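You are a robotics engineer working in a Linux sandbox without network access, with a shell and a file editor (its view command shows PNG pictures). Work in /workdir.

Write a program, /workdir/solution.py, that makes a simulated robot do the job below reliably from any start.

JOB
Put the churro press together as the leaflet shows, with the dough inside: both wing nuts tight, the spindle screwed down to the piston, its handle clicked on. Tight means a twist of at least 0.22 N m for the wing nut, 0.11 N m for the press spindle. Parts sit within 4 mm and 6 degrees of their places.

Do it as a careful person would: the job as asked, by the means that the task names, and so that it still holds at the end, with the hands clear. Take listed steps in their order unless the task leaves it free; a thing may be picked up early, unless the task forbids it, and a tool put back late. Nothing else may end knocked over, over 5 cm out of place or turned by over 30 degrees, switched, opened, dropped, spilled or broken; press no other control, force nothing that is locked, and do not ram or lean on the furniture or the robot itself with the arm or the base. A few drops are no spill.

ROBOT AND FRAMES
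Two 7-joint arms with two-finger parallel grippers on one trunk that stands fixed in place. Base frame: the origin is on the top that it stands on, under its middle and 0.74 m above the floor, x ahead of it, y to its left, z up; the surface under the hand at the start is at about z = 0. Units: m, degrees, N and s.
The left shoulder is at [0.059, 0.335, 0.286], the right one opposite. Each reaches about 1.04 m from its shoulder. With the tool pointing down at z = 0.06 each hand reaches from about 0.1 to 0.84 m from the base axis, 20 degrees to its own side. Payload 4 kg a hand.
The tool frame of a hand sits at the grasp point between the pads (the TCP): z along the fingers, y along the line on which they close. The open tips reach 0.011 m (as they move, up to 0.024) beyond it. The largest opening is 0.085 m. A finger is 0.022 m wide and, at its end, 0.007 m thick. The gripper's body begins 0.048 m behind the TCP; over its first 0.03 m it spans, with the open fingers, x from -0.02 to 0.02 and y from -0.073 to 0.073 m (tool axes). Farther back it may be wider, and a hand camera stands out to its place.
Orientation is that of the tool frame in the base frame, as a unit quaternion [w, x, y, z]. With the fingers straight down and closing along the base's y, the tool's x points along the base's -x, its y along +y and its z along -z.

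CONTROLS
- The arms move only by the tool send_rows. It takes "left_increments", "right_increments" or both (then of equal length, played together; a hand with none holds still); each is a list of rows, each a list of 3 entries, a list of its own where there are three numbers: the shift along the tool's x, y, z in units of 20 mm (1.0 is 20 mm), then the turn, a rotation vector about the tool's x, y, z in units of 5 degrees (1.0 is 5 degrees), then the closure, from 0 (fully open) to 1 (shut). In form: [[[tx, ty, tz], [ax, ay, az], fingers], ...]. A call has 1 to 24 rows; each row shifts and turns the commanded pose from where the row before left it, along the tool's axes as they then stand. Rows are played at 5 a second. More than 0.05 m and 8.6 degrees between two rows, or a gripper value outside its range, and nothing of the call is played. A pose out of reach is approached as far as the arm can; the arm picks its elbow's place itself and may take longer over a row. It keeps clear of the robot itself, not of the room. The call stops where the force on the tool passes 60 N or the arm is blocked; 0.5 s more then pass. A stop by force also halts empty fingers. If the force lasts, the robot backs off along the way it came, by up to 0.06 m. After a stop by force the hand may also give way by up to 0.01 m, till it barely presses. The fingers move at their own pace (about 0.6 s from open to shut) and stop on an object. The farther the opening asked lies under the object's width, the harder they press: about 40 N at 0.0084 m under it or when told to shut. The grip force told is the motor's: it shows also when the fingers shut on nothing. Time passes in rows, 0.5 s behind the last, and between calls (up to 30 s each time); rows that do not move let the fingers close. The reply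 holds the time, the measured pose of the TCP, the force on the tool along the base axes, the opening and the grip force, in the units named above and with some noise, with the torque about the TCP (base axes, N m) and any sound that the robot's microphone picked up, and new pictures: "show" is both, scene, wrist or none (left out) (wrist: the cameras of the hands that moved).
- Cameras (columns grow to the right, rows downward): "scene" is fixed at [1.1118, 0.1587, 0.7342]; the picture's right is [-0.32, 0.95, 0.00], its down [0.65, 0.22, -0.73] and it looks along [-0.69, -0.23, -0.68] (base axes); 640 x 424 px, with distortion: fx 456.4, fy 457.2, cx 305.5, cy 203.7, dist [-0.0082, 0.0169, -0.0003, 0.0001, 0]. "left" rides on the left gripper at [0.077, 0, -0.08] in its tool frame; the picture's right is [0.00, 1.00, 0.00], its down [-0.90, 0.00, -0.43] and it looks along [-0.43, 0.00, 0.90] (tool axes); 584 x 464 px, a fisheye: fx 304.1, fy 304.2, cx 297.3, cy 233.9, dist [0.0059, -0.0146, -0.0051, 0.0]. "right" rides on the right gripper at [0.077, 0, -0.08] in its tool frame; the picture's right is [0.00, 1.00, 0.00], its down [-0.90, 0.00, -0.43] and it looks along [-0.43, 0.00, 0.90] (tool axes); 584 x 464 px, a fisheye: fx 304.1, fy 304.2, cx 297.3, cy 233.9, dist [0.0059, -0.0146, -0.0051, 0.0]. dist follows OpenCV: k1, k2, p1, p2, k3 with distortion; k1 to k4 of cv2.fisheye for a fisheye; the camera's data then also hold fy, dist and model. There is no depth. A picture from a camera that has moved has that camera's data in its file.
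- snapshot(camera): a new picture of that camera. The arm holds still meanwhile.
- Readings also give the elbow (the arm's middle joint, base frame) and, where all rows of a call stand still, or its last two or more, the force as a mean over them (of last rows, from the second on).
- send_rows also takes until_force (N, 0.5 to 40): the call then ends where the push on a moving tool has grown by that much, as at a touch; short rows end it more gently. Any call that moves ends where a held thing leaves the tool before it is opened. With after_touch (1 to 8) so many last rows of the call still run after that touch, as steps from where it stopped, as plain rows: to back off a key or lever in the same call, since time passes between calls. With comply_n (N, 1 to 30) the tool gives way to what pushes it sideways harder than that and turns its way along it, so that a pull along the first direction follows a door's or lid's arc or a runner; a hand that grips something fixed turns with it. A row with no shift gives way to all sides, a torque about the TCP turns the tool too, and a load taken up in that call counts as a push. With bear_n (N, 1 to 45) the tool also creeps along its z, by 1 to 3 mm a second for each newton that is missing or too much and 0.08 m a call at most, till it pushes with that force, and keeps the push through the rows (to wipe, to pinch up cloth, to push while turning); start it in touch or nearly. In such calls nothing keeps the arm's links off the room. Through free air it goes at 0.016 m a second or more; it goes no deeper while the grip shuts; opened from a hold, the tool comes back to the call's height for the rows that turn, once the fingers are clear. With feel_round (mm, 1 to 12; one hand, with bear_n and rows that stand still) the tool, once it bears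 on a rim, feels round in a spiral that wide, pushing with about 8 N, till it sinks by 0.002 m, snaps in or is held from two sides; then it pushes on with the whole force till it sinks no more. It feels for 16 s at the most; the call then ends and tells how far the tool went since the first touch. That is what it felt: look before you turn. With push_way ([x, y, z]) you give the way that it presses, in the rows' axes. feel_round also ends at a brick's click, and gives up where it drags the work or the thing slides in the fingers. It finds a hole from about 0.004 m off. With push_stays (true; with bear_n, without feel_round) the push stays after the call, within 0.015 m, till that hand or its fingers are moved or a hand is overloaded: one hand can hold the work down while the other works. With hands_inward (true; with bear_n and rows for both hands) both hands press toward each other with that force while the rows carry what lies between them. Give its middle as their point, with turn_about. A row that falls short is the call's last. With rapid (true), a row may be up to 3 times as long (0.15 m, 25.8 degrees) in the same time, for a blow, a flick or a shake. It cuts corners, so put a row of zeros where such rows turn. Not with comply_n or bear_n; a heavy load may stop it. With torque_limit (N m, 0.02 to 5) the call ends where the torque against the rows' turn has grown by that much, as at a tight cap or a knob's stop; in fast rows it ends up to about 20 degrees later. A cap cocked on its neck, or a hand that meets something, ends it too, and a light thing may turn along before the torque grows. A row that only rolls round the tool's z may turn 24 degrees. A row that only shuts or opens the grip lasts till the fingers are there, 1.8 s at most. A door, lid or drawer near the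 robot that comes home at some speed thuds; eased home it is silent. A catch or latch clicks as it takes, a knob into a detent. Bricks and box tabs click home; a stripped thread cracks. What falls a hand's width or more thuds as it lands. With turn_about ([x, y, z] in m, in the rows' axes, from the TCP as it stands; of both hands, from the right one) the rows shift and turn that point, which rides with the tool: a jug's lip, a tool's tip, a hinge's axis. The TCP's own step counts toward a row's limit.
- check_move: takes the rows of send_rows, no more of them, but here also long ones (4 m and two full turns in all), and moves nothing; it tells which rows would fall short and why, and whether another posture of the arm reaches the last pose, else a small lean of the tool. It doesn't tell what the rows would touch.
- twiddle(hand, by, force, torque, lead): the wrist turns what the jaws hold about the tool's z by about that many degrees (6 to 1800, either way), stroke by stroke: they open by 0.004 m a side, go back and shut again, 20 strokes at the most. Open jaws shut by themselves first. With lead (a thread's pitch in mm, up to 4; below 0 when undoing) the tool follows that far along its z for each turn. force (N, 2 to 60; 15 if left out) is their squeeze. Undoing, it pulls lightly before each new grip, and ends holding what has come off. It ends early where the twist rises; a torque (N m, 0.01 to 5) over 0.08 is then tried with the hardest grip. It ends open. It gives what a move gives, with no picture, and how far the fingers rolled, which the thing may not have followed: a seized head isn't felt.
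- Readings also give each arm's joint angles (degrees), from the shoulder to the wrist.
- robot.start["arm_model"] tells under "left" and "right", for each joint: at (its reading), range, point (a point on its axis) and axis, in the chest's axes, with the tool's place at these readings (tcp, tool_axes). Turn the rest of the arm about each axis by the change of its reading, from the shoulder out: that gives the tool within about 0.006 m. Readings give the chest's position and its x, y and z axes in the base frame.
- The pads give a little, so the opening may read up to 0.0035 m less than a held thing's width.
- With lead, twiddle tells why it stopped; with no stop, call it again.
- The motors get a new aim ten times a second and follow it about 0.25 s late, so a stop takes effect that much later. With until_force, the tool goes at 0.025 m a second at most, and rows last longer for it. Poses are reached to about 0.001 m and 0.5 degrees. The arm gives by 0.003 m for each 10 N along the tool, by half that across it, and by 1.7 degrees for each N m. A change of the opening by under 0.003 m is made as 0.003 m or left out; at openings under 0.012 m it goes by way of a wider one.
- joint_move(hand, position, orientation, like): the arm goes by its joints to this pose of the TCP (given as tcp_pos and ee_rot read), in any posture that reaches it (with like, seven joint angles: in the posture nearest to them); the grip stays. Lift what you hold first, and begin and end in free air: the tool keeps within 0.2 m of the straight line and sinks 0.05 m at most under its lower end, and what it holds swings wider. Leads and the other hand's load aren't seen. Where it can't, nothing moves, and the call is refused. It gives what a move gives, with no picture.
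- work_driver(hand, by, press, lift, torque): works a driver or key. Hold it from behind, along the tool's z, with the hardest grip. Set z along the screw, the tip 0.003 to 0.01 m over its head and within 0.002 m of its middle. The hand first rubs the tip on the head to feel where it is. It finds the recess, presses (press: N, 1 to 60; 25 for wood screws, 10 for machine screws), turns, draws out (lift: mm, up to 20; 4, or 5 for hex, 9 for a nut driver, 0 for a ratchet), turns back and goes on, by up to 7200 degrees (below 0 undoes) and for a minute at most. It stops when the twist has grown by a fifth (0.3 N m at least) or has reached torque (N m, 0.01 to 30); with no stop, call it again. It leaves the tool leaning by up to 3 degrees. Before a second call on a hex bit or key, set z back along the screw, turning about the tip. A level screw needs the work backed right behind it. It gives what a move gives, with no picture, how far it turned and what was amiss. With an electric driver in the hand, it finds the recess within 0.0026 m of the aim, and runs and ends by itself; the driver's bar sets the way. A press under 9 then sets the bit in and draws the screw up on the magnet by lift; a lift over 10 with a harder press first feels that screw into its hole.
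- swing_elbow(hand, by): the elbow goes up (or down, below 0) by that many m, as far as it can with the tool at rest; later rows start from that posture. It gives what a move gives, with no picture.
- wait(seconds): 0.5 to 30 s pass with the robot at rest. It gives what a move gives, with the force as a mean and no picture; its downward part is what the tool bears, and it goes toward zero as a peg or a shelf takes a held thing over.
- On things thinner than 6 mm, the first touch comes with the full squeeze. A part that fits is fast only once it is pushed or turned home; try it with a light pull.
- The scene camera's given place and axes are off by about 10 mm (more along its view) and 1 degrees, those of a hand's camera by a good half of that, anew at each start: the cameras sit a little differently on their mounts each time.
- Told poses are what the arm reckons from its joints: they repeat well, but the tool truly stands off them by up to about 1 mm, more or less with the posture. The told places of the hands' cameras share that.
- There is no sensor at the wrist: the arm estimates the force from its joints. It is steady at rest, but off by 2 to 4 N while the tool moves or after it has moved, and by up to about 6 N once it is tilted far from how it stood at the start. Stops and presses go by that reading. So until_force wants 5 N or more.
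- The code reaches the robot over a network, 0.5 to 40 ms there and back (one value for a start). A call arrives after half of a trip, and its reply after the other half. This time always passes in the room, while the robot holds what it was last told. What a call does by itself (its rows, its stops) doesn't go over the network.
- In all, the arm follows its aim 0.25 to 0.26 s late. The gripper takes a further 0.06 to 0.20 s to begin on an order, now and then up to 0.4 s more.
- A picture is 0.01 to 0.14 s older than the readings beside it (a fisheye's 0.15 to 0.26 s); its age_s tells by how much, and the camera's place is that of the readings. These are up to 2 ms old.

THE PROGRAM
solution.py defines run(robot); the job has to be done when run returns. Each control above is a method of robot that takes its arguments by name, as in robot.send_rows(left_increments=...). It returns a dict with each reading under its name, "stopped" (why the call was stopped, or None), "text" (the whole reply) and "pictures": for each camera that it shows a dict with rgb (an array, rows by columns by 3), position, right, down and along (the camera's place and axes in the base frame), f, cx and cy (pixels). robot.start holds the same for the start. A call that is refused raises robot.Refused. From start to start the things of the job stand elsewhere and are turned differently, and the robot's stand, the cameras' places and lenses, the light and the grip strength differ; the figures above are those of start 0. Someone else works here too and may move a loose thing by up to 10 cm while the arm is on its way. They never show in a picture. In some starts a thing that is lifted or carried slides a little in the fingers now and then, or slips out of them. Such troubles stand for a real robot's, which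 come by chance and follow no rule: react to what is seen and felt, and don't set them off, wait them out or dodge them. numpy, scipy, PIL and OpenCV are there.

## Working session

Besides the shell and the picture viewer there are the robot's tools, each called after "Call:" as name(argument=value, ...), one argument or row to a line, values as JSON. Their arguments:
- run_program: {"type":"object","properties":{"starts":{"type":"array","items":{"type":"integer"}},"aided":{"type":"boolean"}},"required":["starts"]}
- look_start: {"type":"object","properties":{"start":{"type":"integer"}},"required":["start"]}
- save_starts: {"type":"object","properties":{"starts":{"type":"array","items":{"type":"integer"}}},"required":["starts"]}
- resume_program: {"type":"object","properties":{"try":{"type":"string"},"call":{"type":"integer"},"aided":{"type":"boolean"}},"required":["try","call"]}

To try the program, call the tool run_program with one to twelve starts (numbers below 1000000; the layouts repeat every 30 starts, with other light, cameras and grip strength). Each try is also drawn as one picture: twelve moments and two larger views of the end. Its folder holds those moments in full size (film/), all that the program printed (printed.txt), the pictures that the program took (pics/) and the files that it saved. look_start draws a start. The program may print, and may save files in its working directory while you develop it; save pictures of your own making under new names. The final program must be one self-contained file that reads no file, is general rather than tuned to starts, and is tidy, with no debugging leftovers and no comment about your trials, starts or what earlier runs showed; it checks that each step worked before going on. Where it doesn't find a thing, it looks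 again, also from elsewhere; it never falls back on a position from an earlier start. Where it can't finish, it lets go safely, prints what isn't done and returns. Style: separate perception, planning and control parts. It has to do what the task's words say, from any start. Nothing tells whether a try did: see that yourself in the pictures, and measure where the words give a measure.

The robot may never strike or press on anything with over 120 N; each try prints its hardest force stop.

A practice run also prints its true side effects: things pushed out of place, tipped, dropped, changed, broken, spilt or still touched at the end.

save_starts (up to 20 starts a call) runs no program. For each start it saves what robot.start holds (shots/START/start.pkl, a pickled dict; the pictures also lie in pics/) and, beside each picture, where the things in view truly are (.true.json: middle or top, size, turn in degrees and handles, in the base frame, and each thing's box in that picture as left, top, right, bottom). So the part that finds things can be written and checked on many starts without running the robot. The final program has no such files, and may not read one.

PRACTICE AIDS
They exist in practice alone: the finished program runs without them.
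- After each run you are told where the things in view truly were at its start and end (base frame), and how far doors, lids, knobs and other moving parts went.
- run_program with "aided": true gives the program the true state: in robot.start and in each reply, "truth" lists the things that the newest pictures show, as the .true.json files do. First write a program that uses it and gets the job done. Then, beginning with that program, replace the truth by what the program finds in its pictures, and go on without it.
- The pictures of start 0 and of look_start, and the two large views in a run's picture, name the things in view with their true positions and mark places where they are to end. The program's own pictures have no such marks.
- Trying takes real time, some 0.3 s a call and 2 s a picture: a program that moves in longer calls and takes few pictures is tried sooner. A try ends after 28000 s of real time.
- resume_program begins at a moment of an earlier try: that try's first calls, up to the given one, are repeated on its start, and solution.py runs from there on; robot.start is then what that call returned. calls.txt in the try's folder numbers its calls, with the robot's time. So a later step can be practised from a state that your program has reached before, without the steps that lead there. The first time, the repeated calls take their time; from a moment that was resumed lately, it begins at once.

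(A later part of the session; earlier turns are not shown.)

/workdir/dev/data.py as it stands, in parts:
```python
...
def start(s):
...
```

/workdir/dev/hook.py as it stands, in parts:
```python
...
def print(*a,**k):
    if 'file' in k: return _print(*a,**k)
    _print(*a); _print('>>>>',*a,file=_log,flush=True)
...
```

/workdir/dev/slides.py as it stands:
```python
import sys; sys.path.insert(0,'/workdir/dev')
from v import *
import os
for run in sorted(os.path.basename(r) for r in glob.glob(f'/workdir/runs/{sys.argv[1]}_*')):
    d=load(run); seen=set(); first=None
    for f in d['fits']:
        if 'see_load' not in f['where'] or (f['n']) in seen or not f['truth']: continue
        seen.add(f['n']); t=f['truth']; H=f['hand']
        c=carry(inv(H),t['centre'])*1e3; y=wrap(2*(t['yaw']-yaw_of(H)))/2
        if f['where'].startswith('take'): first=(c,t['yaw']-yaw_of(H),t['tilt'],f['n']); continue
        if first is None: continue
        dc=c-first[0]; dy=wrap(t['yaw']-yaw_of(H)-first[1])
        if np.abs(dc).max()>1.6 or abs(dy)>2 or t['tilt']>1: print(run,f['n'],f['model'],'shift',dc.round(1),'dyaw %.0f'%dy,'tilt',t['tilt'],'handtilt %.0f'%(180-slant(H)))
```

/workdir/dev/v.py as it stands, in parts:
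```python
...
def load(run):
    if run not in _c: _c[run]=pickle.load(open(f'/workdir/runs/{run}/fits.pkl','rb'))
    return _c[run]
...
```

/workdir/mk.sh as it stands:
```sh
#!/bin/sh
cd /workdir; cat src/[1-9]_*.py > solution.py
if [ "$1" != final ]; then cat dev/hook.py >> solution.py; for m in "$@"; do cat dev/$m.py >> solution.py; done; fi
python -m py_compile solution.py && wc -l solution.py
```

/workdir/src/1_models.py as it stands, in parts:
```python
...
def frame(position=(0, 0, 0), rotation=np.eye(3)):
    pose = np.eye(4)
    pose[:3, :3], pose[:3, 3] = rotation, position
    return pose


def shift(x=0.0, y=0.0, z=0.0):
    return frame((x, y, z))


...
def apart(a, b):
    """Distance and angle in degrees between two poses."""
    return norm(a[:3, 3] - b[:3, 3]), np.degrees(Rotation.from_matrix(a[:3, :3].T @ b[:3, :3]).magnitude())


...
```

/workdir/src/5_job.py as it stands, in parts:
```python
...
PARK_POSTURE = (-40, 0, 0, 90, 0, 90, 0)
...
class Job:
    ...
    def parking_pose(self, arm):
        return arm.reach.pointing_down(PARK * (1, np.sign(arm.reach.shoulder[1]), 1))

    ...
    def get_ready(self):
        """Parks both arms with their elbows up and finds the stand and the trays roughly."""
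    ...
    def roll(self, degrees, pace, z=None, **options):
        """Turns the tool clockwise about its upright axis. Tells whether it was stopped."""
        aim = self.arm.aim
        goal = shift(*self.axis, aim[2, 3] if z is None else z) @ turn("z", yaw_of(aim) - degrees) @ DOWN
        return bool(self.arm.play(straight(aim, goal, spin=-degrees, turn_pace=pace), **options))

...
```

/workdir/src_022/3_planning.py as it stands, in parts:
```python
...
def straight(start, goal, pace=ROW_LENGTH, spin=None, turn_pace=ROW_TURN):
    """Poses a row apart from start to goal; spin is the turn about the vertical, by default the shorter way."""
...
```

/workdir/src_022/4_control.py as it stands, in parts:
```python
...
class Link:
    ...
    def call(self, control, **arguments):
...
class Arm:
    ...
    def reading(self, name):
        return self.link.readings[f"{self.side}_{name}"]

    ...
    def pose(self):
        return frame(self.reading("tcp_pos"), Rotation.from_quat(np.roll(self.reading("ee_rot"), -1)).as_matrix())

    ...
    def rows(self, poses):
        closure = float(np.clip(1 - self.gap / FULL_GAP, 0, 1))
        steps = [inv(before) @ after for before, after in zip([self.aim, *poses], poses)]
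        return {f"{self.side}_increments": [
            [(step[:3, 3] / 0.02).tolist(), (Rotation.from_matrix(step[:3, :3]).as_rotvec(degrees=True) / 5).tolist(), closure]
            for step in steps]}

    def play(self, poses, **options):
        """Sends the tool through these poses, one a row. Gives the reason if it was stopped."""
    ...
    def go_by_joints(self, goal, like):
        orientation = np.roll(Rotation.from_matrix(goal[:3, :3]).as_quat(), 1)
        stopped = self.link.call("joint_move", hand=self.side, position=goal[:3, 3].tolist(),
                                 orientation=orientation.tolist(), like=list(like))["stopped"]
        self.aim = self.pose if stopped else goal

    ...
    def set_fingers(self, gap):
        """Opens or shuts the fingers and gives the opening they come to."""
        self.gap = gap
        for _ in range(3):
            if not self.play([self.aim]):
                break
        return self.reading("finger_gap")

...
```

Call:
run_program(
  starts=[6,7,9,11,13,14,15,17,18,19,21,23],
  aided=true,
)

```text
start 6: the program ran to its end; ended at 305 s after 214 calls; force stops 0; side effects: none; picture: runs/023_start6/film.png
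truly, at the start (base frame, m): churro press stand middle [0.47, -0.002, 0.103], turned 49.0 degrees; star nozzle middle [0.375, -0.191, 0.014], turned 45.0 degrees; press barrel middle [0.187, -0.166, 0.048], turned 45.0 degrees; churro dough plug middle [0.293, -0.272, 0.027], turned 45.0 degrees; press piston middle [0.269, -0.085, 0.028], turned 45.0 degrees; press crossbar middle [0.629, 0.155, 0.011], turned 45.0 degrees; wing nut middle [0.665, 0.071, 0.014], turned 45.0 degrees; wing nut middle [0.735, 0.141, 0.014], turned 45.0 degrees; press spindle middle [0.633, 0.286, 0.04], turned 45.0 degrees; press handle middle [0.559, 0.205, 0.014], turned 45.0 degrees; leaflet middle [0.277, 0.261, 0.133], turned 46.0 degrees; churro press tray middle [0.64, 0.18, 0.013], turned 45.0 degrees; churro press tray middle [0.279, -0.18, 0.006], turned 45.0 degrees
truly, at the end (base frame, m): churro press stand middle [0.469, -0.003, 0.103], turned 48.0 degrees; press barrel middle [0.47, -0.003, 0.111], turned 78.0 degrees; press piston middle [0.47, -0.004, 0.152], turned 48.0 degrees; press crossbar middle [0.47, -0.002, 0.185], turned 48.0 degrees; wing nut middle [0.506, 0.038, 0.209], turned -42.0 degrees; wing nut middle [0.432, -0.044, 0.209], turned 3.0 degrees; press spindle middle [0.47, -0.002, 0.222], turned 3.0 degrees; press handle middle [0.47, -0.002, 0.257], turned 48.0 degrees; leaflet middle [0.277, 0.261, 0.133], turned 46.0 degrees
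nozzle: done
barrel: done
dough: done
piston: done
crossbar: done
first wing nut: done
second wing nut: done
spindle: done
handle: done

start 7: the program ran to its end; ended at 343 s after 237 calls; force stops 0; side effects: none; picture: runs/023_start7/film.png
truly, at the start (base frame, m): churro press stand middle [0.519, -0.057, 0.103], turned 165.0 degrees; star nozzle middle [0.375, -0.191, 0.014], turned 45.0 degrees; press barrel middle [0.187, -0.166, 0.048], turned 45.0 degrees; churro dough plug middle [0.293, -0.272, 0.027], turned 45.0 degrees; press piston middle [0.269, -0.085, 0.028], turned 45.0 degrees; press crossbar middle [0.624, 0.168, 0.011], turned 44.0 degrees; wing nut middle [0.659, 0.083, 0.014], turned 44.0 degrees; wing nut middle [0.73, 0.153, 0.014], turned 44.0 degrees; press spindle middle [0.629, 0.299, 0.04], turned 44.0 degrees; press handle middle [0.554, 0.218, 0.014], turned 44.0 degrees; leaflet middle [0.231, 0.224, 0.133], turned 40.0 degrees; churro press tray middle [0.279, -0.18, 0.006], turned 45.0 degrees; churro press tray middle [0.635, 0.192, 0.013], turned 44.0 degrees
truly, at the end (base frame, m): churro press stand middle [0.519, -0.057, 0.103], turned 165.0 degrees; press barrel middle [0.519, -0.057, 0.111], turned 60.0 degrees; press piston middle [0.52, -0.058, 0.152], turned 61.0 degrees; press crossbar middle [0.519, -0.058, 0.185], turned -15.0 degrees; wing nut middle [0.572, -0.071, 0.209], turned -60.0 degrees; wing nut middle [0.466, -0.043, 0.209], turned -14.0 degrees; press spindle middle [0.519, -0.058, 0.222], turned 15.0 degrees; press handle middle [0.519, -0.058, 0.257], turned -14.0 degrees; leaflet middle [0.231, 0.224, 0.133], turned 40.0 degrees
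nozzle: done
barrel: done
dough: done
piston: done
crossbar: done
first wing nut: done
second wing nut: done
spindle: done
handle: done

start 9: the program ran to its end; ended at 347 s after 238 calls; force stops 0; side effects: none; picture: runs/023_start9/film.png
truly, at the start (base frame, m): churro press stand middle [0.531, -0.061, 0.103], turned 135.0 degrees; star nozzle middle [0.375, -0.191, 0.014], turned 45.0 degrees; press barrel middle [0.187, -0.166, 0.048], turned 45.0 degrees; churro dough plug middle [0.293, -0.272, 0.027], turned 45.0 degrees; press piston middle [0.269, -0.085, 0.028], turned 45.0 degrees; press crossbar middle [0.643, 0.16, 0.011], turned 37.0 degrees; wing nut middle [0.666, 0.071, 0.014], turned 37.0 degrees; wing nut middle [0.746, 0.131, 0.014], turned 37.0 degrees; press spindle middle [0.666, 0.289, 0.04], turned 37.0 degrees; press handle middle [0.58, 0.219, 0.014], turned 37.0 degrees; leaflet middle [0.243, 0.231, 0.133], turned 48.0 degrees; churro press tray middle [0.279, -0.18, 0.006], turned 45.0 degrees; churro press tray middle [0.657, 0.183, 0.013], turned 37.0 degrees
truly, at the end (base frame, m): churro press stand middle [0.531, -0.061, 0.103], turned 135.0 degrees; press barrel middle [0.532, -0.06, 0.111], turned 15.0 degrees; press piston middle [0.533, -0.06, 0.152], turned 60.0 degrees; press crossbar middle [0.533, -0.061, 0.185], turned -45.0 degrees; wing nut middle [0.57, -0.1, 0.209], turned -45.0 degrees; wing nut middle [0.493, -0.022, 0.209], turned -43.0 degrees; press spindle middle [0.533, -0.061, 0.222], turned 36.0 degrees; press handle middle [0.533, -0.061, 0.257], turned -45.0 degrees; leaflet middle [0.243, 0.231, 0.133], turned 48.0 degrees
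truly, parts that move: salad spinner basket turns from 0 (shut) to 360 (open) degrees: -0 at the start, -0 to -0 on the way, -0 at the end
nozzle: done
barrel: done
dough: done
piston: done
crossbar: done
first wing nut: done
second wing nut: it is not where it was
second wing nut: done
spindle: done
handle: done

start 11: the program ran to its end; ended at 288 s after 213 calls; force stops 0; side effects: none; picture: runs/023_start11/film.png
truly, at the start (base frame, m): churro press stand middle [0.501, -0.038, 0.103], turned -31.0 degrees; star nozzle middle [0.375, -0.191, 0.014], turned 45.0 degrees; press barrel middle [0.187, -0.166, 0.048], turned 45.0 degrees; churro dough plug middle [0.293, -0.272, 0.027], turned 45.0 degrees; press piston middle [0.269, -0.085, 0.028], turned 45.0 degrees; press crossbar middle [0.629, 0.155, 0.011], turned 45.0 degrees; wing nut middle [0.665, 0.071, 0.014], turned 45.0 degrees; wing nut middle [0.735, 0.141, 0.014], turned 45.0 degrees; press spindle middle [0.633, 0.286, 0.04], turned 45.0 degrees; press handle middle [0.559, 0.205, 0.014], turned 45.0 degrees; churro press tray middle [0.279, -0.18, 0.006], turned 45.0 degrees; leaflet middle [0.227, 0.208, 0.133], turned 46.0 degrees; churro press tray middle [0.64, 0.18, 0.013], turned 45.0 degrees
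truly, at the end (base frame, m): churro press stand middle [0.501, -0.038, 0.103], turned -31.0 degrees; press barrel middle [0.501, -0.039, 0.111], turned 75.0 degrees; press piston middle [0.501, -0.04, 0.152], turned 44.0 degrees; press crossbar middle [0.501, -0.037, 0.185], turned -31.0 degrees; wing nut middle [0.548, -0.066, 0.209], turned -45.0 degrees; wing nut middle [0.453, -0.01, 0.209], turned -31.0 degrees; press spindle middle [0.501, -0.037, 0.222], turned 30.0 degrees; press handle middle [0.501, -0.038, 0.257], turned -31.0 degrees
nozzle: done
barrel: done
dough: done
piston: done
crossbar: done
first wing nut: done
second wing nut: done
spindle: done
handle: done

start 13: the program ran to its end; ended at 297 s after 216 calls; force stops 0; side effects: none; picture: runs/023_start13/film.png
truly, at the start (base frame, m): churro press stand middle [0.523, -0.053, 0.103], turned 37.0 degrees; star nozzle middle [0.375, -0.191, 0.014], turned 45.0 degrees; press barrel middle [0.187, -0.166, 0.048], turned 45.0 degrees; churro dough plug middle [0.293, -0.272, 0.027], turned 45.0 degrees; press piston middle [0.269, -0.085, 0.028], turned 45.0 degrees; press crossbar middle [0.652, 0.145, 0.011], turned 42.0 degrees; wing nut middle [0.683, 0.059, 0.014], turned 42.0 degrees; wing nut middle [0.757, 0.126, 0.014], turned 42.0 degrees; press spindle middle [0.663, 0.276, 0.04], turned 42.0 degrees; press handle middle [0.584, 0.198, 0.014], turned 42.0 degrees; leaflet middle [0.212, 0.201, 0.133], turned 41.0 degrees; churro press tray middle [0.664, 0.17, 0.013], turned 42.0 degrees; churro press tray middle [0.279, -0.18, 0.006], turned 45.0 degrees
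truly, at the end (base frame, m): churro press stand middle [0.523, -0.053, 0.103], turned 37.0 degrees; press barrel middle [0.523, -0.053, 0.111], turned 67.0 degrees; press piston middle [0.523, -0.052, 0.152], turned 52.0 degrees; press crossbar middle [0.523, -0.053, 0.185], turned 38.0 degrees; wing nut middle [0.567, -0.02, 0.209], turned -52.0 degrees; wing nut middle [0.479, -0.086, 0.209], turned 35.0 degrees; press spindle middle [0.523, -0.053, 0.222], turned -26.0 degrees; press handle middle [0.523, -0.053, 0.257], turned 37.0 degrees
nozzle: done
barrel: done
dough: done
piston: done
crossbar: done
first wing nut: done
second wing nut: done
spindle: done
handle: done

start 14: the program ran to its end; ended at 295 s after 213 calls; force stops 0; side effects: none; picture: runs/023_start14/film.png
truly, at the start (base frame, m): churro press stand middle [0.477, -0.03, 0.103], turned 42.0 degrees; star nozzle middle [0.375, -0.191, 0.014], turned 45.0 degrees; press barrel middle [0.187, -0.166, 0.048], turned 45.0 degrees; churro dough plug middle [0.293, -0.272, 0.027], turned 45.0 degrees; press piston middle [0.269, -0.085, 0.028], turned 45.0 degrees; press crossbar middle [0.631, 0.138, 0.011], turned 42.0 degrees; wing nut middle [0.663, 0.051, 0.014], turned 42.0 degrees; wing nut middle [0.736, 0.119, 0.014], turned 42.0 degrees; press spindle middle [0.64, 0.268, 0.04], turned 42.0 degrees; press handle middle [0.563, 0.19, 0.014], turned 42.0 degrees; leaflet middle [0.231, 0.208, 0.133], turned 43.0 degrees; churro press tray middle [0.279, -0.18, 0.006], turned 45.0 degrees; churro press tray middle [0.643, 0.162, 0.013], turned 42.0 degrees
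truly, at the end (base frame, m): churro press stand middle [0.476, -0.03, 0.103], turned 43.0 degrees; press barrel middle [0.477, -0.03, 0.111], turned 72.0 degrees; press piston middle [0.477, -0.029, 0.152], turned 57.0 degrees; press crossbar middle [0.478, -0.03, 0.185], turned 43.0 degrees; wing nut middle [0.517, 0.008, 0.209], turned -47.0 degrees; wing nut middle [0.436, -0.067, 0.209], turned -3.0 degrees; press spindle middle [0.478, -0.03, 0.222], turned -5.0 degrees; press handle middle [0.477, -0.03, 0.257], turned 43.0 degrees
nozzle: done
barrel: done
dough: done
piston: done
crossbar: done
first wing nut: done
second wing nut: done
spindle: done
handle: done

start 15: the program ran to its end; ended at 344 s after 243 calls; force stops 0; side effects: none; picture: runs/023_start15/film.png
truly, at the start (base frame, m): churro press stand middle [0.555, 0.02, 0.103], turned 90.0 degrees; star nozzle middle [0.6, -0.17, 0.014], turned 90.0 degrees; press barrel middle [0.45, -0.285, 0.048], turned 90.0 degrees; churro dough plug middle [0.6, -0.285, 0.027], turned 90.0 degrees; press piston middle [0.45, -0.17, 0.028], turned 90.0 degrees; press crossbar middle [0.547, 0.246, 0.011], turned 92.0 degrees; wing nut middle [0.633, 0.214, 0.014], turned 92.0 degrees; wing nut middle [0.63, 0.314, 0.014], turned 92.0 degrees; press spindle middle [0.454, 0.339, 0.04], turned 92.0 degrees; press handle middle [0.462, 0.229, 0.014], turned 92.0 degrees; churro press tray middle [0.536, 0.271, 0.013], turned 92.0 degrees; churro press tray middle [0.525, -0.23, 0.006], turned 90.0 degrees; leaflet middle [0.217, -0.038, 0.133], turned 92.0 degrees
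truly, at the end (base frame, m): churro press stand middle [0.555, 0.02, 0.103], turned 90.0 degrees; press barrel middle [0.555, 0.021, 0.111], turned 105.0 degrees; press piston middle [0.556, 0.021, 0.152], turned 90.0 degrees; press crossbar middle [0.554, 0.019, 0.185], turned 90.0 degrees; wing nut middle [0.556, 0.074, 0.209], turned 134.0 degrees; wing nut middle [0.555, -0.035, 0.209], turned 134.0 degrees; press spindle middle [0.554, 0.019, 0.222], turned 106.0 degrees; press handle middle [0.554, 0.018, 0.257], turned 89.0 degrees; salad spinner lid middle [0.355, 0.805, 0.255], turned to -0.0 degrees (shut 0.0, open 105.0); salad spinner crank middle [0.35, 0.859, 0.306], turned to -0.0 degrees (shut 0.0, open 360.0); small glass middle [0.12, 0.75, 0.17], turned 90.0 degrees; salad spinner basket middle [0.35, 0.805, 0.169], turned to -0.0 degrees (shut 0.0, open 360.0); salad spinner middle [0.341, 0.805, 0.187], turned 90.0 degrees; measuring jug middle [0.133, 0.836, 0.195], turned 110.0 degrees
truly, parts that move: salad spinner basket turns from 0 (shut) to 360 (open) degrees: -0 at the start, -0 to -0 on the way, -0 at the end; salad spinner lid turns from 0 (shut) to 105 (open) degrees: -0 at the start, -0 to -0 on the way, -0 at the end; salad spinner crank turns from 0 (shut) to 360 (open) degrees: -0 at the start, -0 to -0 on the way, -0 at the end
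nozzle: done
barrel: done
dough: done
piston: done
crossbar: the left hand fell short by 4 mm and 1 degrees
crossbar: done
first wing nut: done
second wing nut: done
spindle: done
handle: it is not where it was
handle: done

start 17: the program ran to its end; ended at 301 s after 221 calls; force stops 0; side effects: none; picture: runs/023_start17/film.png
truly, at the start (base frame, m): churro press stand middle [0.481, -0.031, 0.103], turned 39.0 degrees; star nozzle middle [0.375, -0.191, 0.014], turned 45.0 degrees; press barrel middle [0.187, -0.166, 0.048], turned 45.0 degrees; churro dough plug middle [0.293, -0.272, 0.027], turned 45.0 degrees; press piston middle [0.269, -0.085, 0.028], turned 45.0 degrees; press crossbar middle [0.629, 0.155, 0.011], turned 45.0 degrees; wing nut middle [0.665, 0.071, 0.014], turned 45.0 degrees; wing nut middle [0.735, 0.141, 0.014], turned 45.0 degrees; press spindle middle [0.633, 0.286, 0.04], turned 45.0 degrees; press handle middle [0.559, 0.205, 0.014], turned 45.0 degrees; leaflet middle [0.249, 0.221, 0.133], turned 44.0 degrees; churro press tray middle [0.279, -0.18, 0.006], turned 45.0 degrees
truly, at the end (base frame, m): churro press stand middle [0.481, -0.031, 0.103], turned 39.0 degrees; press barrel middle [0.482, -0.031, 0.111], turned 68.0 degrees; press piston middle [0.483, -0.032, 0.152], turned 53.0 degrees; press crossbar middle [0.481, -0.032, 0.185], turned 39.0 degrees; wing nut middle [0.524, 0.003, 0.209], turned -51.0 degrees; wing nut middle [0.438, -0.065, 0.209], turned -6.0 degrees; press spindle middle [0.481, -0.032, 0.222], turned 9.0 degrees; press handle middle [0.481, -0.032, 0.257], turned 39.0 degrees; leaflet middle [0.249, 0.221, 0.133], turned 44.0 degrees
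nozzle: done
barrel: done
dough: done
piston: done
crossbar: done
first wing nut: done
second wing nut: done
spindle: done
handle: it is not where it was
handle: done

start 18: the program ran to its end; ended at 114 s after 48 calls; force stops 0; side effects: none; picture: runs/023_start18/film.png
truly, at the start (base frame, m): churro press stand middle [0.452, 0.077, 0.103], turned 132.0 degrees; star nozzle middle [0.615, -0.05, 0.014], turned 135.0 degrees; press barrel middle [0.59, -0.237, 0.048], turned 135.0 degrees; churro dough plug middle [0.696, -0.131, 0.027], turned 135.0 degrees; press piston middle [0.509, -0.156, 0.028], turned 135.0 degrees; press crossbar middle [0.273, 0.22, 0.011], turned 133.0 degrees; wing nut middle [0.359, 0.252, 0.014], turned 133.0 degrees; wing nut middle [0.291, 0.325, 0.014], turned 133.0 degrees; press spindle middle [0.143, 0.228, 0.04], turned 133.0 degrees; press handle middle [0.221, 0.151, 0.014], turned 133.0 degrees; leaflet middle [0.285, -0.257, 0.133], turned 138.0 degrees; churro press tray middle [0.249, 0.231, 0.013], turned 133.0 degrees; churro press tray middle [0.605, -0.145, 0.006], turned 135.0 degrees
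truly, at the end (base frame, m): churro press stand middle [0.452, 0.077, 0.103], turned 132.0 degrees; star nozzle middle [0.563, 0.037, 0.018], turned -39.0 degrees; press barrel middle [0.59, -0.237, 0.048], turned 135.0 degrees; churro dough plug middle [0.697, -0.131, 0.027], turned 135.0 degrees; press piston middle [0.509, -0.156, 0.028], turned 135.0 degrees; press crossbar middle [0.273, 0.22, 0.011], turned 133.0 degrees; wing nut middle [0.359, 0.252, 0.014], turned 133.0 degrees; wing nut middle [0.291, 0.325, 0.014], turned 133.0 degrees; press spindle middle [0.143, 0.228, 0.04], turned 133.0 degrees; press handle middle [0.221, 0.151, 0.014], turned 133.0 degrees; burger press plunger middle [-0.021, 0.643, 0.302], slid to -0.0 (shut 0.0, open 0.085); leaflet middle [0.285, -0.257, 0.133], turned 138.0 degrees
truly, parts that move: burger press plunger slides from 0 (shut) to 85 (open) mm: -0 at the start, -0 to -0 on the way, -0 at the end
nozzle: it slipped out of the fingers
Giving up: the nozzle is nowhere to be seen. Not done: nozzle, barrel, dough, piston, crossbar, first wing nut, second wing nut, spindle, handle

start 19: the program ran to its end; ended at 291 s after 212 calls; force stops 0; side effects: none; picture: runs/023_start19/film.png
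truly, at the start (base frame, m): churro press stand middle [0.486, -0.025, 0.103], turned 43.0 degrees; star nozzle middle [0.375, -0.191, 0.014], turned 45.0 degrees; press barrel middle [0.187, -0.166, 0.048], turned 45.0 degrees; churro dough plug middle [0.293, -0.272, 0.027], turned 45.0 degrees; press piston middle [0.269, -0.085, 0.028], turned 45.0 degrees; press crossbar middle [0.651, 0.144, 0.011], turned 39.0 degrees; wing nut middle [0.678, 0.056, 0.014], turned 39.0 degrees; wing nut middle [0.755, 0.119, 0.014], turned 39.0 degrees; press spindle middle [0.668, 0.274, 0.04], turned 39.0 degrees; press handle middle [0.586, 0.2, 0.014], turned 39.0 degrees; leaflet middle [0.214, 0.21, 0.133], turned 42.0 degrees; churro press tray middle [0.279, -0.18, 0.006], turned 45.0 degrees; churro press tray middle [0.664, 0.167, 0.013], turned 39.0 degrees
truly, at the end (base frame, m): churro press stand middle [0.486, -0.025, 0.103], turned 43.0 degrees; press barrel middle [0.487, -0.026, 0.111], turned 73.0 degrees; press piston middle [0.487, -0.026, 0.152], turned 59.0 degrees; press crossbar middle [0.486, -0.025, 0.185], turned 43.0 degrees; wing nut middle [0.526, 0.013, 0.209], turned -47.0 degrees; wing nut middle [0.446, -0.063, 0.209], turned 14.0 degrees; press spindle middle [0.486, -0.025, 0.222], turned -22.0 degrees; press handle middle [0.486, -0.025, 0.257], turned 43.0 degrees
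nozzle: done
barrel: done
dough: done
piston: done
crossbar: done
first wing nut: done
second wing nut: done
spindle: done
handle: done

start 21: the program ran to its end; ended at 297 s after 213 calls; force stops 0; side effects: none; picture: runs/023_start21/film.png
truly, at the start (base frame, m): churro press stand middle [0.473, -0.057, 0.103], turned -46.0 degrees; star nozzle middle [0.375, -0.191, 0.014], turned 45.0 degrees; press barrel middle [0.187, -0.166, 0.048], turned 45.0 degrees; churro dough plug middle [0.293, -0.272, 0.027], turned 45.0 degrees; press piston middle [0.269, -0.085, 0.028], turned 45.0 degrees; press crossbar middle [0.618, 0.148, 0.011], turned 34.0 degrees; wing nut middle [0.637, 0.058, 0.014], turned 34.0 degrees; wing nut middle [0.719, 0.115, 0.014], turned 34.0 degrees; press spindle middle [0.645, 0.276, 0.04], turned 34.0 degrees; press handle middle [0.557, 0.21, 0.014], turned 34.0 degrees; leaflet middle [0.239, 0.218, 0.133], turned 46.0 degrees; churro press tray middle [0.279, -0.18, 0.006], turned 45.0 degrees; churro press tray middle [0.633, 0.17, 0.013], turned 34.0 degrees
truly, at the end (base frame, m): churro press stand middle [0.473, -0.057, 0.103], turned -46.0 degrees; press barrel middle [0.474, -0.058, 0.111], turned 14.0 degrees; press piston middle [0.473, -0.059, 0.152], turned 29.0 degrees; press crossbar middle [0.474, -0.058, 0.185], turned -46.0 degrees; wing nut middle [0.511, -0.097, 0.209], turned -61.0 degrees; wing nut middle [0.435, -0.017, 0.209], turned -15.0 degrees; press spindle middle [0.474, -0.058, 0.222], turned 3.0 degrees; press handle middle [0.474, -0.058, 0.257], turned -46.0 degrees
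nozzle: done
barrel: done
dough: done
piston: done
crossbar: done
first wing nut: done
second wing nut: done
spindle: done
handle: done

start 23: the program ran to its end; ended at 295 s after 213 calls; force stops 0; side effects: none; picture: runs/023_start23/film.png
truly, at the start (base frame, m): churro press stand middle [0.48, -0.036, 0.103], turned 41.0 degrees; star nozzle middle [0.375, -0.191, 0.014], turned 45.0 degrees; press barrel middle [0.187, -0.166, 0.048], turned 45.0 degrees; churro dough plug middle [0.293, -0.272, 0.027], turned 45.0 degrees; press piston middle [0.269, -0.085, 0.028], turned 45.0 degrees; press crossbar middle [0.647, 0.127, 0.011], turned 43.0 degrees; wing nut middle [0.679, 0.041, 0.014], turned 43.0 degrees; wing nut middle [0.753, 0.109, 0.014], turned 43.0 degrees; press spindle middle [0.655, 0.258, 0.04], turned 43.0 degrees; press handle middle [0.578, 0.179, 0.014], turned 43.0 degrees; leaflet middle [0.2, 0.188, 0.133], turned 46.0 degrees; churro press tray middle [0.279, -0.18, 0.006], turned 45.0 degrees; churro press tray middle [0.658, 0.152, 0.013], turned 43.0 degrees
truly, at the end (base frame, m): churro press stand middle [0.48, -0.036, 0.103], turned 41.0 degrees; press barrel middle [0.48, -0.036, 0.111], turned 71.0 degrees; press piston middle [0.481, -0.036, 0.152], turned 56.0 degrees; press crossbar middle [0.48, -0.035, 0.185], turned 41.0 degrees; wing nut middle [0.521, 0.0, 0.209], turned -49.0 degrees; wing nut middle [0.438, -0.072, 0.209], turned 11.0 degrees; press spindle middle [0.48, -0.035, 0.222], turned -20.0 degrees; press handle middle [0.479, -0.036, 0.257], turned 41.0 degrees
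nozzle: done
barrel: done
dough: done
piston: done
crossbar: done
first wing nut: done
second wing nut: done
spindle: done
handle: done
```

```bash
cd /workdir; grep -n -B8 -A6 "slipped" runs/023_start18/log.txt | cut -c1-230; grep -n -B6 -A3 "fell short" runs/023_start15/log.txt | cut -c1-230; python dev/slides.py 023 | cut -c1-150
```

```text
52-      fit fit_part.take nozzle q0.90 at[615.1, -49.0, 3.8] h-0.0 tilt0.0 moved[-0.2, -0.1, 0.0] err[0.1, 1.0] z-0.2 yaw0.0 ttilt0
53-21 t52 R move.follow.play 3  p[615.0, -48.5, 52.0] y-180 J7 -32 J3 -11 e0.52 F[0.6, -0.3, 0.2] T-0.13 g69.4/0.1  
54-22 t54 R take.lower.play 5 until_force=8 p[615.0, -48.6, 38.0] y-180 J7 -33 J3 -10 e0.51 F[-0.4, -0.2, -0.1] T-0.2 g69.4/0.1  
55-23 t56 R grip.set_fingers.play 1  p[615.2, -48.6, 38.0] y-180 J7 -33 J3 -10 e0.51 F[-0.2, -0.1, 0.9] T-0.16 g44.9/32.3  
56-24 snapshot right take.look
57-      fit take.see_load nozzle q0.94 at[615.2, -48.5, 4.0] h-180.0 tilt0.1 moved[-0.0, -0.2, 0.2] err[0.2, 0.5] z0.0 yaw0.0 ttilt0
58-      fit take.see_load nozzle q0.94 at[615.2, -48.5, 4.2] h-180.0 tilt0.1 moved[-0.1, -0.2, 0.3] err[0.2, 0.5] z0.2 yaw0.0 ttilt0
59-25 t58 R travel.follow.play 20  p[526.7, 19.6, 262.6] y-133 J7 2 J3 -20 e0.60 F[-0.1, 0.7, -0.2] T-0.04 g0.0/26.3 stopped in row 13 (right hand): the held thing left the tool; the commanded pose is now the measured one heard: t
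60:>>>> nozzle: it slipped out of the fingers
61-26 t60 R let_go.set_fingers.play 1  p[526.6, 19.2, 262.8] y-133 J7 2 J3 -20 e0.60 F[0.5, 0.6, 0.0] T-0.04 g69.4/0.0  
62-27 t61 R recover.rise.play 4  p[525.9, 19.6, 312.8] y-133 J7 3 J3 -20 e0.60 F[0.5, 0.6, -0.3] T-0.16 g69.4/0.1  
63-28 t62 R recover.rise.go_by_joints joint_move  p[526.2, 19.4, 312.3] y-133 J7 3 J3 -20 e0.60 F[0.5, 0.7, -0.3] T-0.16 g69.4/0.2  
64-29 t66 R travel.follow.play 14  p[248.0, 226.6, 269.4] y-109 J7 -9 J3 -25 e0.60 F[0.7, -0.5, 0.9] T0.07 g85.3/0.0  
65-30 snapshot right look_down.look
66-      fit survey.search barrel q0.71 at[435.5, 94.4, 4.9] h-0.0 tilt0.0 moved[1.2, -2.9, 0.9] err[-154.5, 331.5] z0.9 yaw0.0 ttilt0
230-118 snapshot left look_at_press.look
231-      fit see_stand.fitted stand q1.00 at[556.5, 20.6, -1.3] h89.1 tilt0.0 moved[-0.4, 0.3, -1.3] err[1.5, 0.5] z-1.3 yaw-0.9 ttilt0
232-      fit line_up.see_load crossbar q0.89 at[553.4, 18.6, 229.2] h88.7 tilt0.2 moved[-0.1, 0.4, 0.1] err[1.4, 1.5] z0.2 yaw-0.3 ttilt0
233-      fit line_up.see_load crossbar q0.89 at[553.4, 18.6, 229.2] h88.7 tilt0.2 moved[-0.1, 0.4, 0.1] err[1.4, 1.5] z0.2 yaw-0.3 ttilt0
234-119 t193 L move.follow.play 3  p[552.7, 16.4, 243.2] y89 J7 51 J3 -19 e0.60 F[-1.1, 0.6, -2.3] T0.09 g30.0/42.9  
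235-120 t194 L move.follow.play 3  p[552.6, 16.4, 239.5] y89 J7 51 J3 -19 e0.60 F[-0.9, 0.5, -2.5] T0.11 g30.0/42.6  
236:>>>> crossbar: the left hand fell short by 4 mm and 1 degrees
237-121 t195 L recover.rise.play 2  p[552.8, 16.6, 260.4] y89 J7 52 J3 -19 e0.60 F[0.0, 0.4, -1.0] T0.05 g30.0/42.9  
238-122 t196 L recover.rise.go_by_joints joint_move  p[552.9, 16.5, 259.9] y89 J7 52 J3 -19 e0.60 F[0.0, 0.4, -1.1] T0.05 g30.0/42.4  
239-123 t199 L travel.follow.play 15  p[547.3, 245.4, 43.7] y91 J7 66 J3 -15 e0.59 F[-1.1, 1.5, -2.8] T0.18 g30.0/42.2  
023_start17 129 nut shift [-2.2 -0.5  0.2] dyaw 0 tilt 1 handtilt 0
023_start17 132 nut shift [-2.   0.1  0.5] dyaw 0 tilt 1 handtilt 0
023_start23 129 nut shift [ 0.4 -1.6 -0.4] dyaw -0 tilt 0 handtilt 0
023_start6 132 nut shift [ 1.5  0.5 -0. ] dyaw 0 tilt 2 handtilt 2
```

View /workdir/runs/023_start18/film.png

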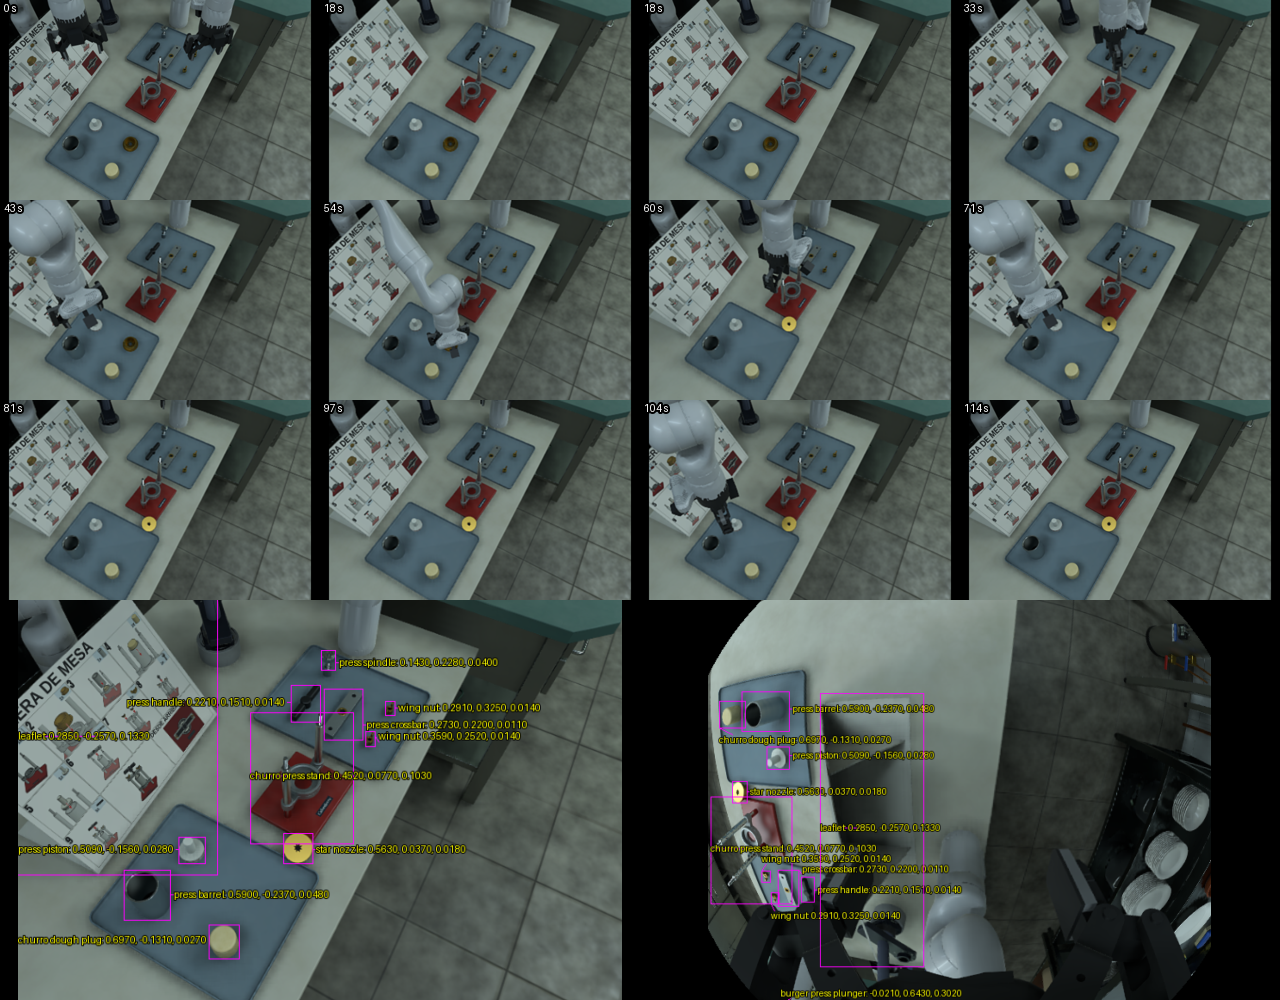

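```bash
cd /workdir; python - <<'E'
import pickle,glob,json,numpy as np
s=pickle.load(open(sorted(glob.glob('shots/*/start.pkl'))[0],'rb'))
for side in('left','right'):
    m=s['arm_model'][side]
    for k,v in m.items(): print(side,k,np.round(v,3).tolist())
f=pickle.load(open('runs/023_start18/fits.pkl','rb'))['fits']
print([x['truth'] for x in f if x['model']=='nozzle'][-1])
print([x['truth'] for x in f if x['model']=='handle'][-1])
E
cat dev/base.py | head -70; grep -n "left the tool" runs/023_start18/log.txt | cut -c200-; sed -n 28,34p runs/023_start18/calls.txt | cut -c1-300
```

```text
left at [-8.64, 12.32, -37.07, 84.43, 7.41, 85.7, 151.67]
left range [[-175.0, 175.0], [-126.0, 126.0], [-175.0, 175.0], [2.0, 145.0], [-175.0, 175.0], [-117.0, 117.0], [-175.0, 175.0]]
left point [[0.06, 0.33, -0.128], [0.059, 0.335, 0.0], [0.103, 0.348, 0.206], [0.144, 0.35, 0.412], [0.324, 0.245, 0.397], [0.417, 0.195, 0.389], [0.417, 0.195, 0.222]]
left axis [[0.0, 0.0, -1.0], [-0.15, 0.989, 0.0], [0.211, 0.032, 0.977], [0.462, 0.877, -0.129], [0.878, -0.473, -0.074], [0.475, 0.88, 0.0], [0.0, -0.0, -1.0]]
import numpy as np, cv2, pickle
from scipy.spatial.transform import Rotation as Rot
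def q2R(q): return Rot.from_quat([q[1],q[2],q[3],q[0]]).as_matrix()
def R2q(R):
    q=Rot.from_matrix(R).as_quat(); return [float(q[3]),float(q[0]),float(q[1]),float(q[2])]
def down(yaw):
    a=np.radians(yaw); c,s=np.cos(a),np.sin(a)
    return np.array([[-c,-s,0],[-s,c,0],[0,0,-1.]])
CAMP=np.array([0.077,0,-0.08]); CAMR=np.array([[0,1,0],[-0.903,0,-0.4296],[-0.4296,0,0.903]]).T
def look(campos,target,downhint):
    z=np.array(target,float)-campos; z/=np.linalg.norm(z)
    y=np.array(downhint,float); y-=z*(y@z); y/=np.linalg.norm(y); x=np.cross(y,z)
    R=np.stack([x,y,z],1)@CAMR.T
    R=Rot.from_matrix(R).as_matrix()
    return np.array(campos)-R@CAMP,R
class Bot:
    def __init__(s,robot):
        s.r=robot; s.last=robot.start; s.g={'left':0.,'right':0.}; s.n=0
    def pose(s,h): return np.array(s.last[h+'_tcp_pos']),q2R(s.last[h+'_ee_rot'])
    def rows(s,h,rows,**k):
        s.last=s.r.send_rows(**{h+'_increments':rows},**k); return s.last
    def move(s,h,p=None,R=None,g=None,step=0.04,astep=8,**k):
        p0,R0=s.pose(h)
        p=p0 if p is None else np.array(p,float); R=R0 if R is None else R
        if g is not None: s.g[h]=g
        rv=Rot.from_matrix(R0.T@R).as_rotvec()
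        n=int(max(1,np.ceil(np.linalg.norm(p-p0)/step),np.ceil(np.degrees(np.linalg.norm(rv))/astep)))
        rows=[]
        for i in range(n):
            Ri=R0@Rot.from_rotvec(rv*i/n).as_matrix()
            rows.append([(Ri.T@(p-p0)/n/0.02).tolist(),(np.degrees(rv)/n/5).tolist(),s.g[h]])
        for i in range(0,n,24):
            s.rows(h,rows[i:i+24],**k)
            if s.last['stopped']: print('stopped',s.last['stopped']); break
        return s.last
    def jmove(s,h,p,R,**k):
        s.last=s.r.joint_move(hand=h,position=[float(x) for x in p],orientation=R2q(R),**k); return s.last
    def snap(s,c,name=None):
        r=s.r.snapshot(camera=c); pic=r['pictures'][c]
        if name: pickle.dump(dict(pic=pic,last={k:v for k,v in s.last.items() if k!='pictures'},truth=r.get('truth')),open(name+'.pkl','wb'))
        return pic
    def say(s,h,tag=''):
        l=s.last; print(tag,h,l[h+'_tcp_pos'],l[h+'_ee_rot'],'F',l[h+'_contact_force'],'T',l[h+'_torque'],'gap',l[h+'_finger_gap'],l[h+'_grasp_force'],'J',l[h+'_joint angles'],l['stopped'])
def thing(r,name,k=0):
    return [t for t in r['truth'] if t['name']==name][k]
def tip(gap): return 0.011-0.044+np.sqrt(0.0575**2-(gap/2-0.0055)**2)
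def clo(gap): return float(np.clip(1-gap/0.0855,0,1))
Z=[[0,0,0],[0,0,0]]
def grip(b,h,g,n=1):
    b.g[h]=g; b.rows(h,[Z+[g]]*n)
def fine(b,h,p,R,n=3):
    for i in range(n):
        b.move(h,p,R)
        q,Q=b.pose(h); e=(q-p)*1e3; a=np.degrees(Rot.from_matrix(R.T@Q).as_rotvec())
        print('   fine',np.round(e,2),np.round(a,2))
        if np.linalg.norm(e)<0.3 and np.linalg.norm(a)<0.4: break
def tr(b,*names):
    for t in b.r.snapshot(camera='scene')['truth']:
        if any(n in t['name'] for n in names): print('     T',t['name'],t['centre'],t['yaw'],t['tilt'],t['foot_top_z'],t['size'],{k:v for k,v in t.items() if k not in 'name centre yaw tilt foot_top_z size box'.split()})
def extra(b):
    import re
    print('   |',' | '.join(l for l in b.last['text'].split('\n') if not re.match(r'(left_|right_|chest|time_s)',l)))
def yaw_of(b,h):
    R=b.pose(h)[1]; return round(np.degrees(np.arctan2(-R[1,0],-R[0,0])),1)
def state(b,h,tag,name,snap=False,zmin=0.1):
    l=b.last; T=b.r.snapshot(camera=h)['truth'] if snap else l.get('truth',[])
    s=''
    for t in T:
        if any(n in t['name'] for n in name.split('|')) and t['centre'][2]>zmin: s+=f" {t['name'][-6:]} {t['centre'][:2]} {t['yaw']} {t['tilt']} {t['foot_top_z']}"
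    snd=[x for x in l['text'].split('\n') if 'ound' in x or 'crack' in x or 'click' in x]
s now the measured one heard: thud
28 61.8 s joint_move
29 65.5 s send_rows
30 65.5 s snapshot
31 71.0 s send_rows
32 71.0 s snapshot
33 75.1 s send_rows
34 75.1 s snapshotTraceback (most recent call last):
  File "<stdin>", line 5, in <module>
    return _wrapfunc(a, 'round', decimals=decimals, out=out)
    return _wrapit(obj, method, *args, **kwds)
    result = getattr(arr, method)(*args, **kwds)
numpy._core._exceptions._UFuncOutputCastingError: Cannot cast ufunc 'multiply' output from dtype('float64') to dtype('bool') with casting rule 'same_kind'
```

```bash
cd /workdir; python - <<'E'
import pickle,glob,json,numpy as np
s=pickle.load(open(sorted(glob.glob('shots/*/start.pkl'))[0],'rb'))
print({k:v for k,v in s['arm_model']['left'].items() if k not in('at','range','point','axis')})
f=pickle.load(open('runs/023_start18/fits.pkl','rb'))['fits']
print([x['truth'] for x in f if x['model']=='nozzle'][-1])
print([x['truth'] for x in f if x['model']=='handle'][-1])
E
python - <<'E'
import glob,re,numpy as np
# table edges: from stand/tray truth only; print the layouts
import json
for p in sorted(glob.glob('/workdir/shots/*/pics/*scene.true.json'),key=lambda p:int(p.split('/')[3]))[:30]:
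    t=json.load(open(p)); t=t if isinstance(t,list) else t.get('things',t)
    g=lambda n:[(round(x['centre'][0],2),round(x['centre'][1],2),round(x['yaw'])) for x in t if n in x['name']]
    print(p.split('/')[3],g('stand'),g('tray'),g('leaflet'))
E
```

```text
{'slides': [False, False, False, False, False, False, False], 'tcp': [0.417, 0.1947, 0.0798], 'tool_axes': [[-1.0, 0.0002, -0.0005], [0.0002, 1.0, -0.0002], [0.0005, -0.0002, -1.0]]}
{'name': 'star nozzle', 'centre': [0.563, 0.037, 0.018], 'size': [0.055, 0.055, 0.02], 'yaw': -39.0, 'tilt': 156, 'foot_top_z': [-0.004, 0.04]}
{'name': 'press handle', 'centre': [0.221, 0.151, 0.014], 'size': [0.11, 0.024, 0.02], 'yaw': 133.0, 'tilt': 0, 'foot_top_z': [0.004, 0.024]}
0 [(0.55, -0.06, 131)] [(0.28, -0.18, 45), (0.64, 0.18, 45)] [(0.24, 0.21, 46)]
1 [(0.51, -0.05, -52)] [(0.28, -0.18, 45), (0.64, 0.18, 42)] [(0.29, 0.27, 41)]
2 [(0.47, -0.03, 45)] [(0.62, 0.18, 44), (0.28, -0.18, 45)] [(0.22, 0.21, 40)]
3 [(0.54, 0.04, 96)] [(0.53, -0.23, 90), (0.53, 0.28, 88)] [(0.23, -0.04, 90)]
4 [(0.52, -0.05, 146)] [(0.28, -0.18, 45), (0.64, 0.18, 41)] [(0.23, 0.21, 46)]
5 [(0.46, 0.0, 45)] [(0.28, -0.18, 45), (0.64, 0.19, 39)] [(0.25, 0.25, 51)]
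6 [(0.47, -0.0, 49)] [(0.64, 0.18, 45), (0.28, -0.18, 45)] [(0.28, 0.26, 46)]
7 [(0.52, -0.06, 165)] [(0.28, -0.18, 45), (0.64, 0.19, 44)] [(0.23, 0.22, 40)]
8 [(0.46, 0.07, 55)] [(0.27, 0.24, 133), (0.6, -0.14, 135)] [(0.28, -0.26, 138)]
9 [(0.53, -0.06, 135)] [(0.28, -0.18, 45), (0.66, 0.18, 37)] [(0.24, 0.23, 48)]
10 [(0.47, 0.01, 45)] [(0.28, -0.18, 45), (0.67, 0.17, 38)] [(0.3, 0.29, 47)]
11 [(0.5, -0.04, -31)] [(0.28, -0.18, 45), (0.64, 0.18, 45)] [(0.23, 0.21, 46)]
12 [(0.49, -0.04, 39)] [(0.64, 0.18, 47), (0.28, -0.18, 45)] [(0.21, 0.2, 49)]
13 [(0.52, -0.05, 37)] [(0.66, 0.17, 42), (0.28, -0.18, 45)] [(0.21, 0.2, 41)]
14 [(0.48, -0.03, 42)] [(0.28, -0.18, 45), (0.64, 0.16, 42)] [(0.23, 0.21, 43)]
15 [(0.56, 0.02, 90)] [(0.54, 0.27, 92), (0.53, -0.23, 90)] [(0.22, -0.04, 92)]
16 [(0.49, -0.02, 52)] [(0.67, 0.16, 43), (0.28, -0.18, 45)] [(0.29, 0.28, 42)]
17 [(0.48, -0.03, 39)] [(0.28, -0.18, 45)] [(0.25, 0.22, 44)]
18 [(0.45, 0.08, 132)] [(0.25, 0.23, 133), (0.6, -0.14, 135)] [(0.28, -0.26, 138)]
19 [(0.49, -0.03, 43)] [(0.28, -0.18, 45), (0.66, 0.17, 39)] [(0.21, 0.21, 42)]
20 [(0.6, -0.08, -82)] [(0.53, -0.33, 90), (0.55, 0.18, 88)] [(0.2, -0.04, 86)]
21 [(0.47, -0.06, -46)] [(0.28, -0.18, 45), (0.63, 0.17, 34)] [(0.24, 0.22, 46)]
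22 [(0.42, -0.04, 45)] [(0.6, 0.16, 40), (0.24, -0.22, 45)] [(0.22, 0.22, 52)]
23 [(0.48, -0.04, 41)] [(0.28, -0.18, 45), (0.66, 0.15, 43)] [(0.2, 0.19, 46)]
24 [(0.48, -0.02, 43)] [(0.28, -0.18, 45), (0.66, 0.18, 40)] [(0.25, 0.22, 46)]
25 [(0.49, -0.03, -146)] [(0.28, -0.18, 45), (0.64, 0.18, 43)] [(0.28, 0.27, 40)]
26 [(0.44, -0.03, 47)] [(0.6, 0.14, 45), (0.24, -0.22, 45)] [(0.22, 0.19, 45)]
27 [(0.52, -0.08, -127)] [(0.28, -0.18, 45), (0.66, 0.15, 41)] [(0.23, 0.23, 40)]
28 [(0.51, -0.04, 49)] [(0.64, 0.18, 45), (0.28, -0.18, 45)] [(0.23, 0.22, 52)]
29 [(0.53, 0.03, 90)] [(0.55, 0.28, 85), (0.53, -0.23, 90)] [(0.2, -0.05, 83)]
```

```bash
cd /workdir; cat > dev/x1.py <<'E'


def _run0(robot):
    job=Job(robot); job.get_ready(); L,R=job.arms['left'],job.arms['right']
    def T(p,z,x):
        z=np.array(z,float)/norm(z); x=np.array(x,float); x-=z*(x@z); x/=norm(x); return frame(p,np.stack([x,np.cross(z,x),z],1))
    def jm(a,g):
        try:
            r=job.link.call('joint_move',hand=a.side,position=g[:3,3].tolist(),orientation=np.roll(Rotation.from_matrix(g[:3,:3]).as_quat(),1).tolist()); a.aim=g
            print(a.side,r['stopped'],a.reading('joint angles'),a.reading('elbow'),np.round(apart(a.pose,g),4),a.reading('contact_force'))
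        except Setback as e: print(a.side,e)
    def creep(a,d):
        poses=straight(a.aim,a.aim@shift(z=d),0.01)
        r=job.link.call('check_move',**a.rows(poses)); print('CHECK',r['text'][:400],[k for k in r])
        s=a.play(poses+poses[-1:],until_force=8); print('  ->',s,(a.pose[:3,3]*1e3).round(),np.round(apart(a.pose,poses[-1]),4),a.reading('contact_force'))
    c=np.array([0.45,0,0.40])
    L.set_fingers(0.055); R.set_fingers(0.07)
    jm(L,T(c+(0,0.015,0),(0,-1,0),(0,0,1))); jm(R,T(c+(0,-0.12,0),(0,1,0),(1,0,0)))
    job.link.call('snapshot',camera='right'); creep(R,0.105); job.link.call('snapshot',camera='scene'); job.link.call('snapshot',camera='right'); job.link.call('snapshot',camera='left')
    R.play(straight(R.aim,R.aim@shift(z=-0.12),0.02))
    R.go_by_joints(job.parking_pose(R),PARK_POSTURE)
    L.set_fingers(0.038); R.set_fingers(0.04)
    jm(L,T(c,(0,-1,-1),(0,-1,1))@shift(z=-0.012)); jm(R,T(c,(0,1,-1),(1,0,0))@shift(z=-0.12))
    creep(R,0.102); job.link.call('snapshot',camera='scene'); job.link.call('snapshot',camera='right'); job.link.call('snapshot',camera='left')
E
./mk.sh x1
```

```text
1522 solution.py
```

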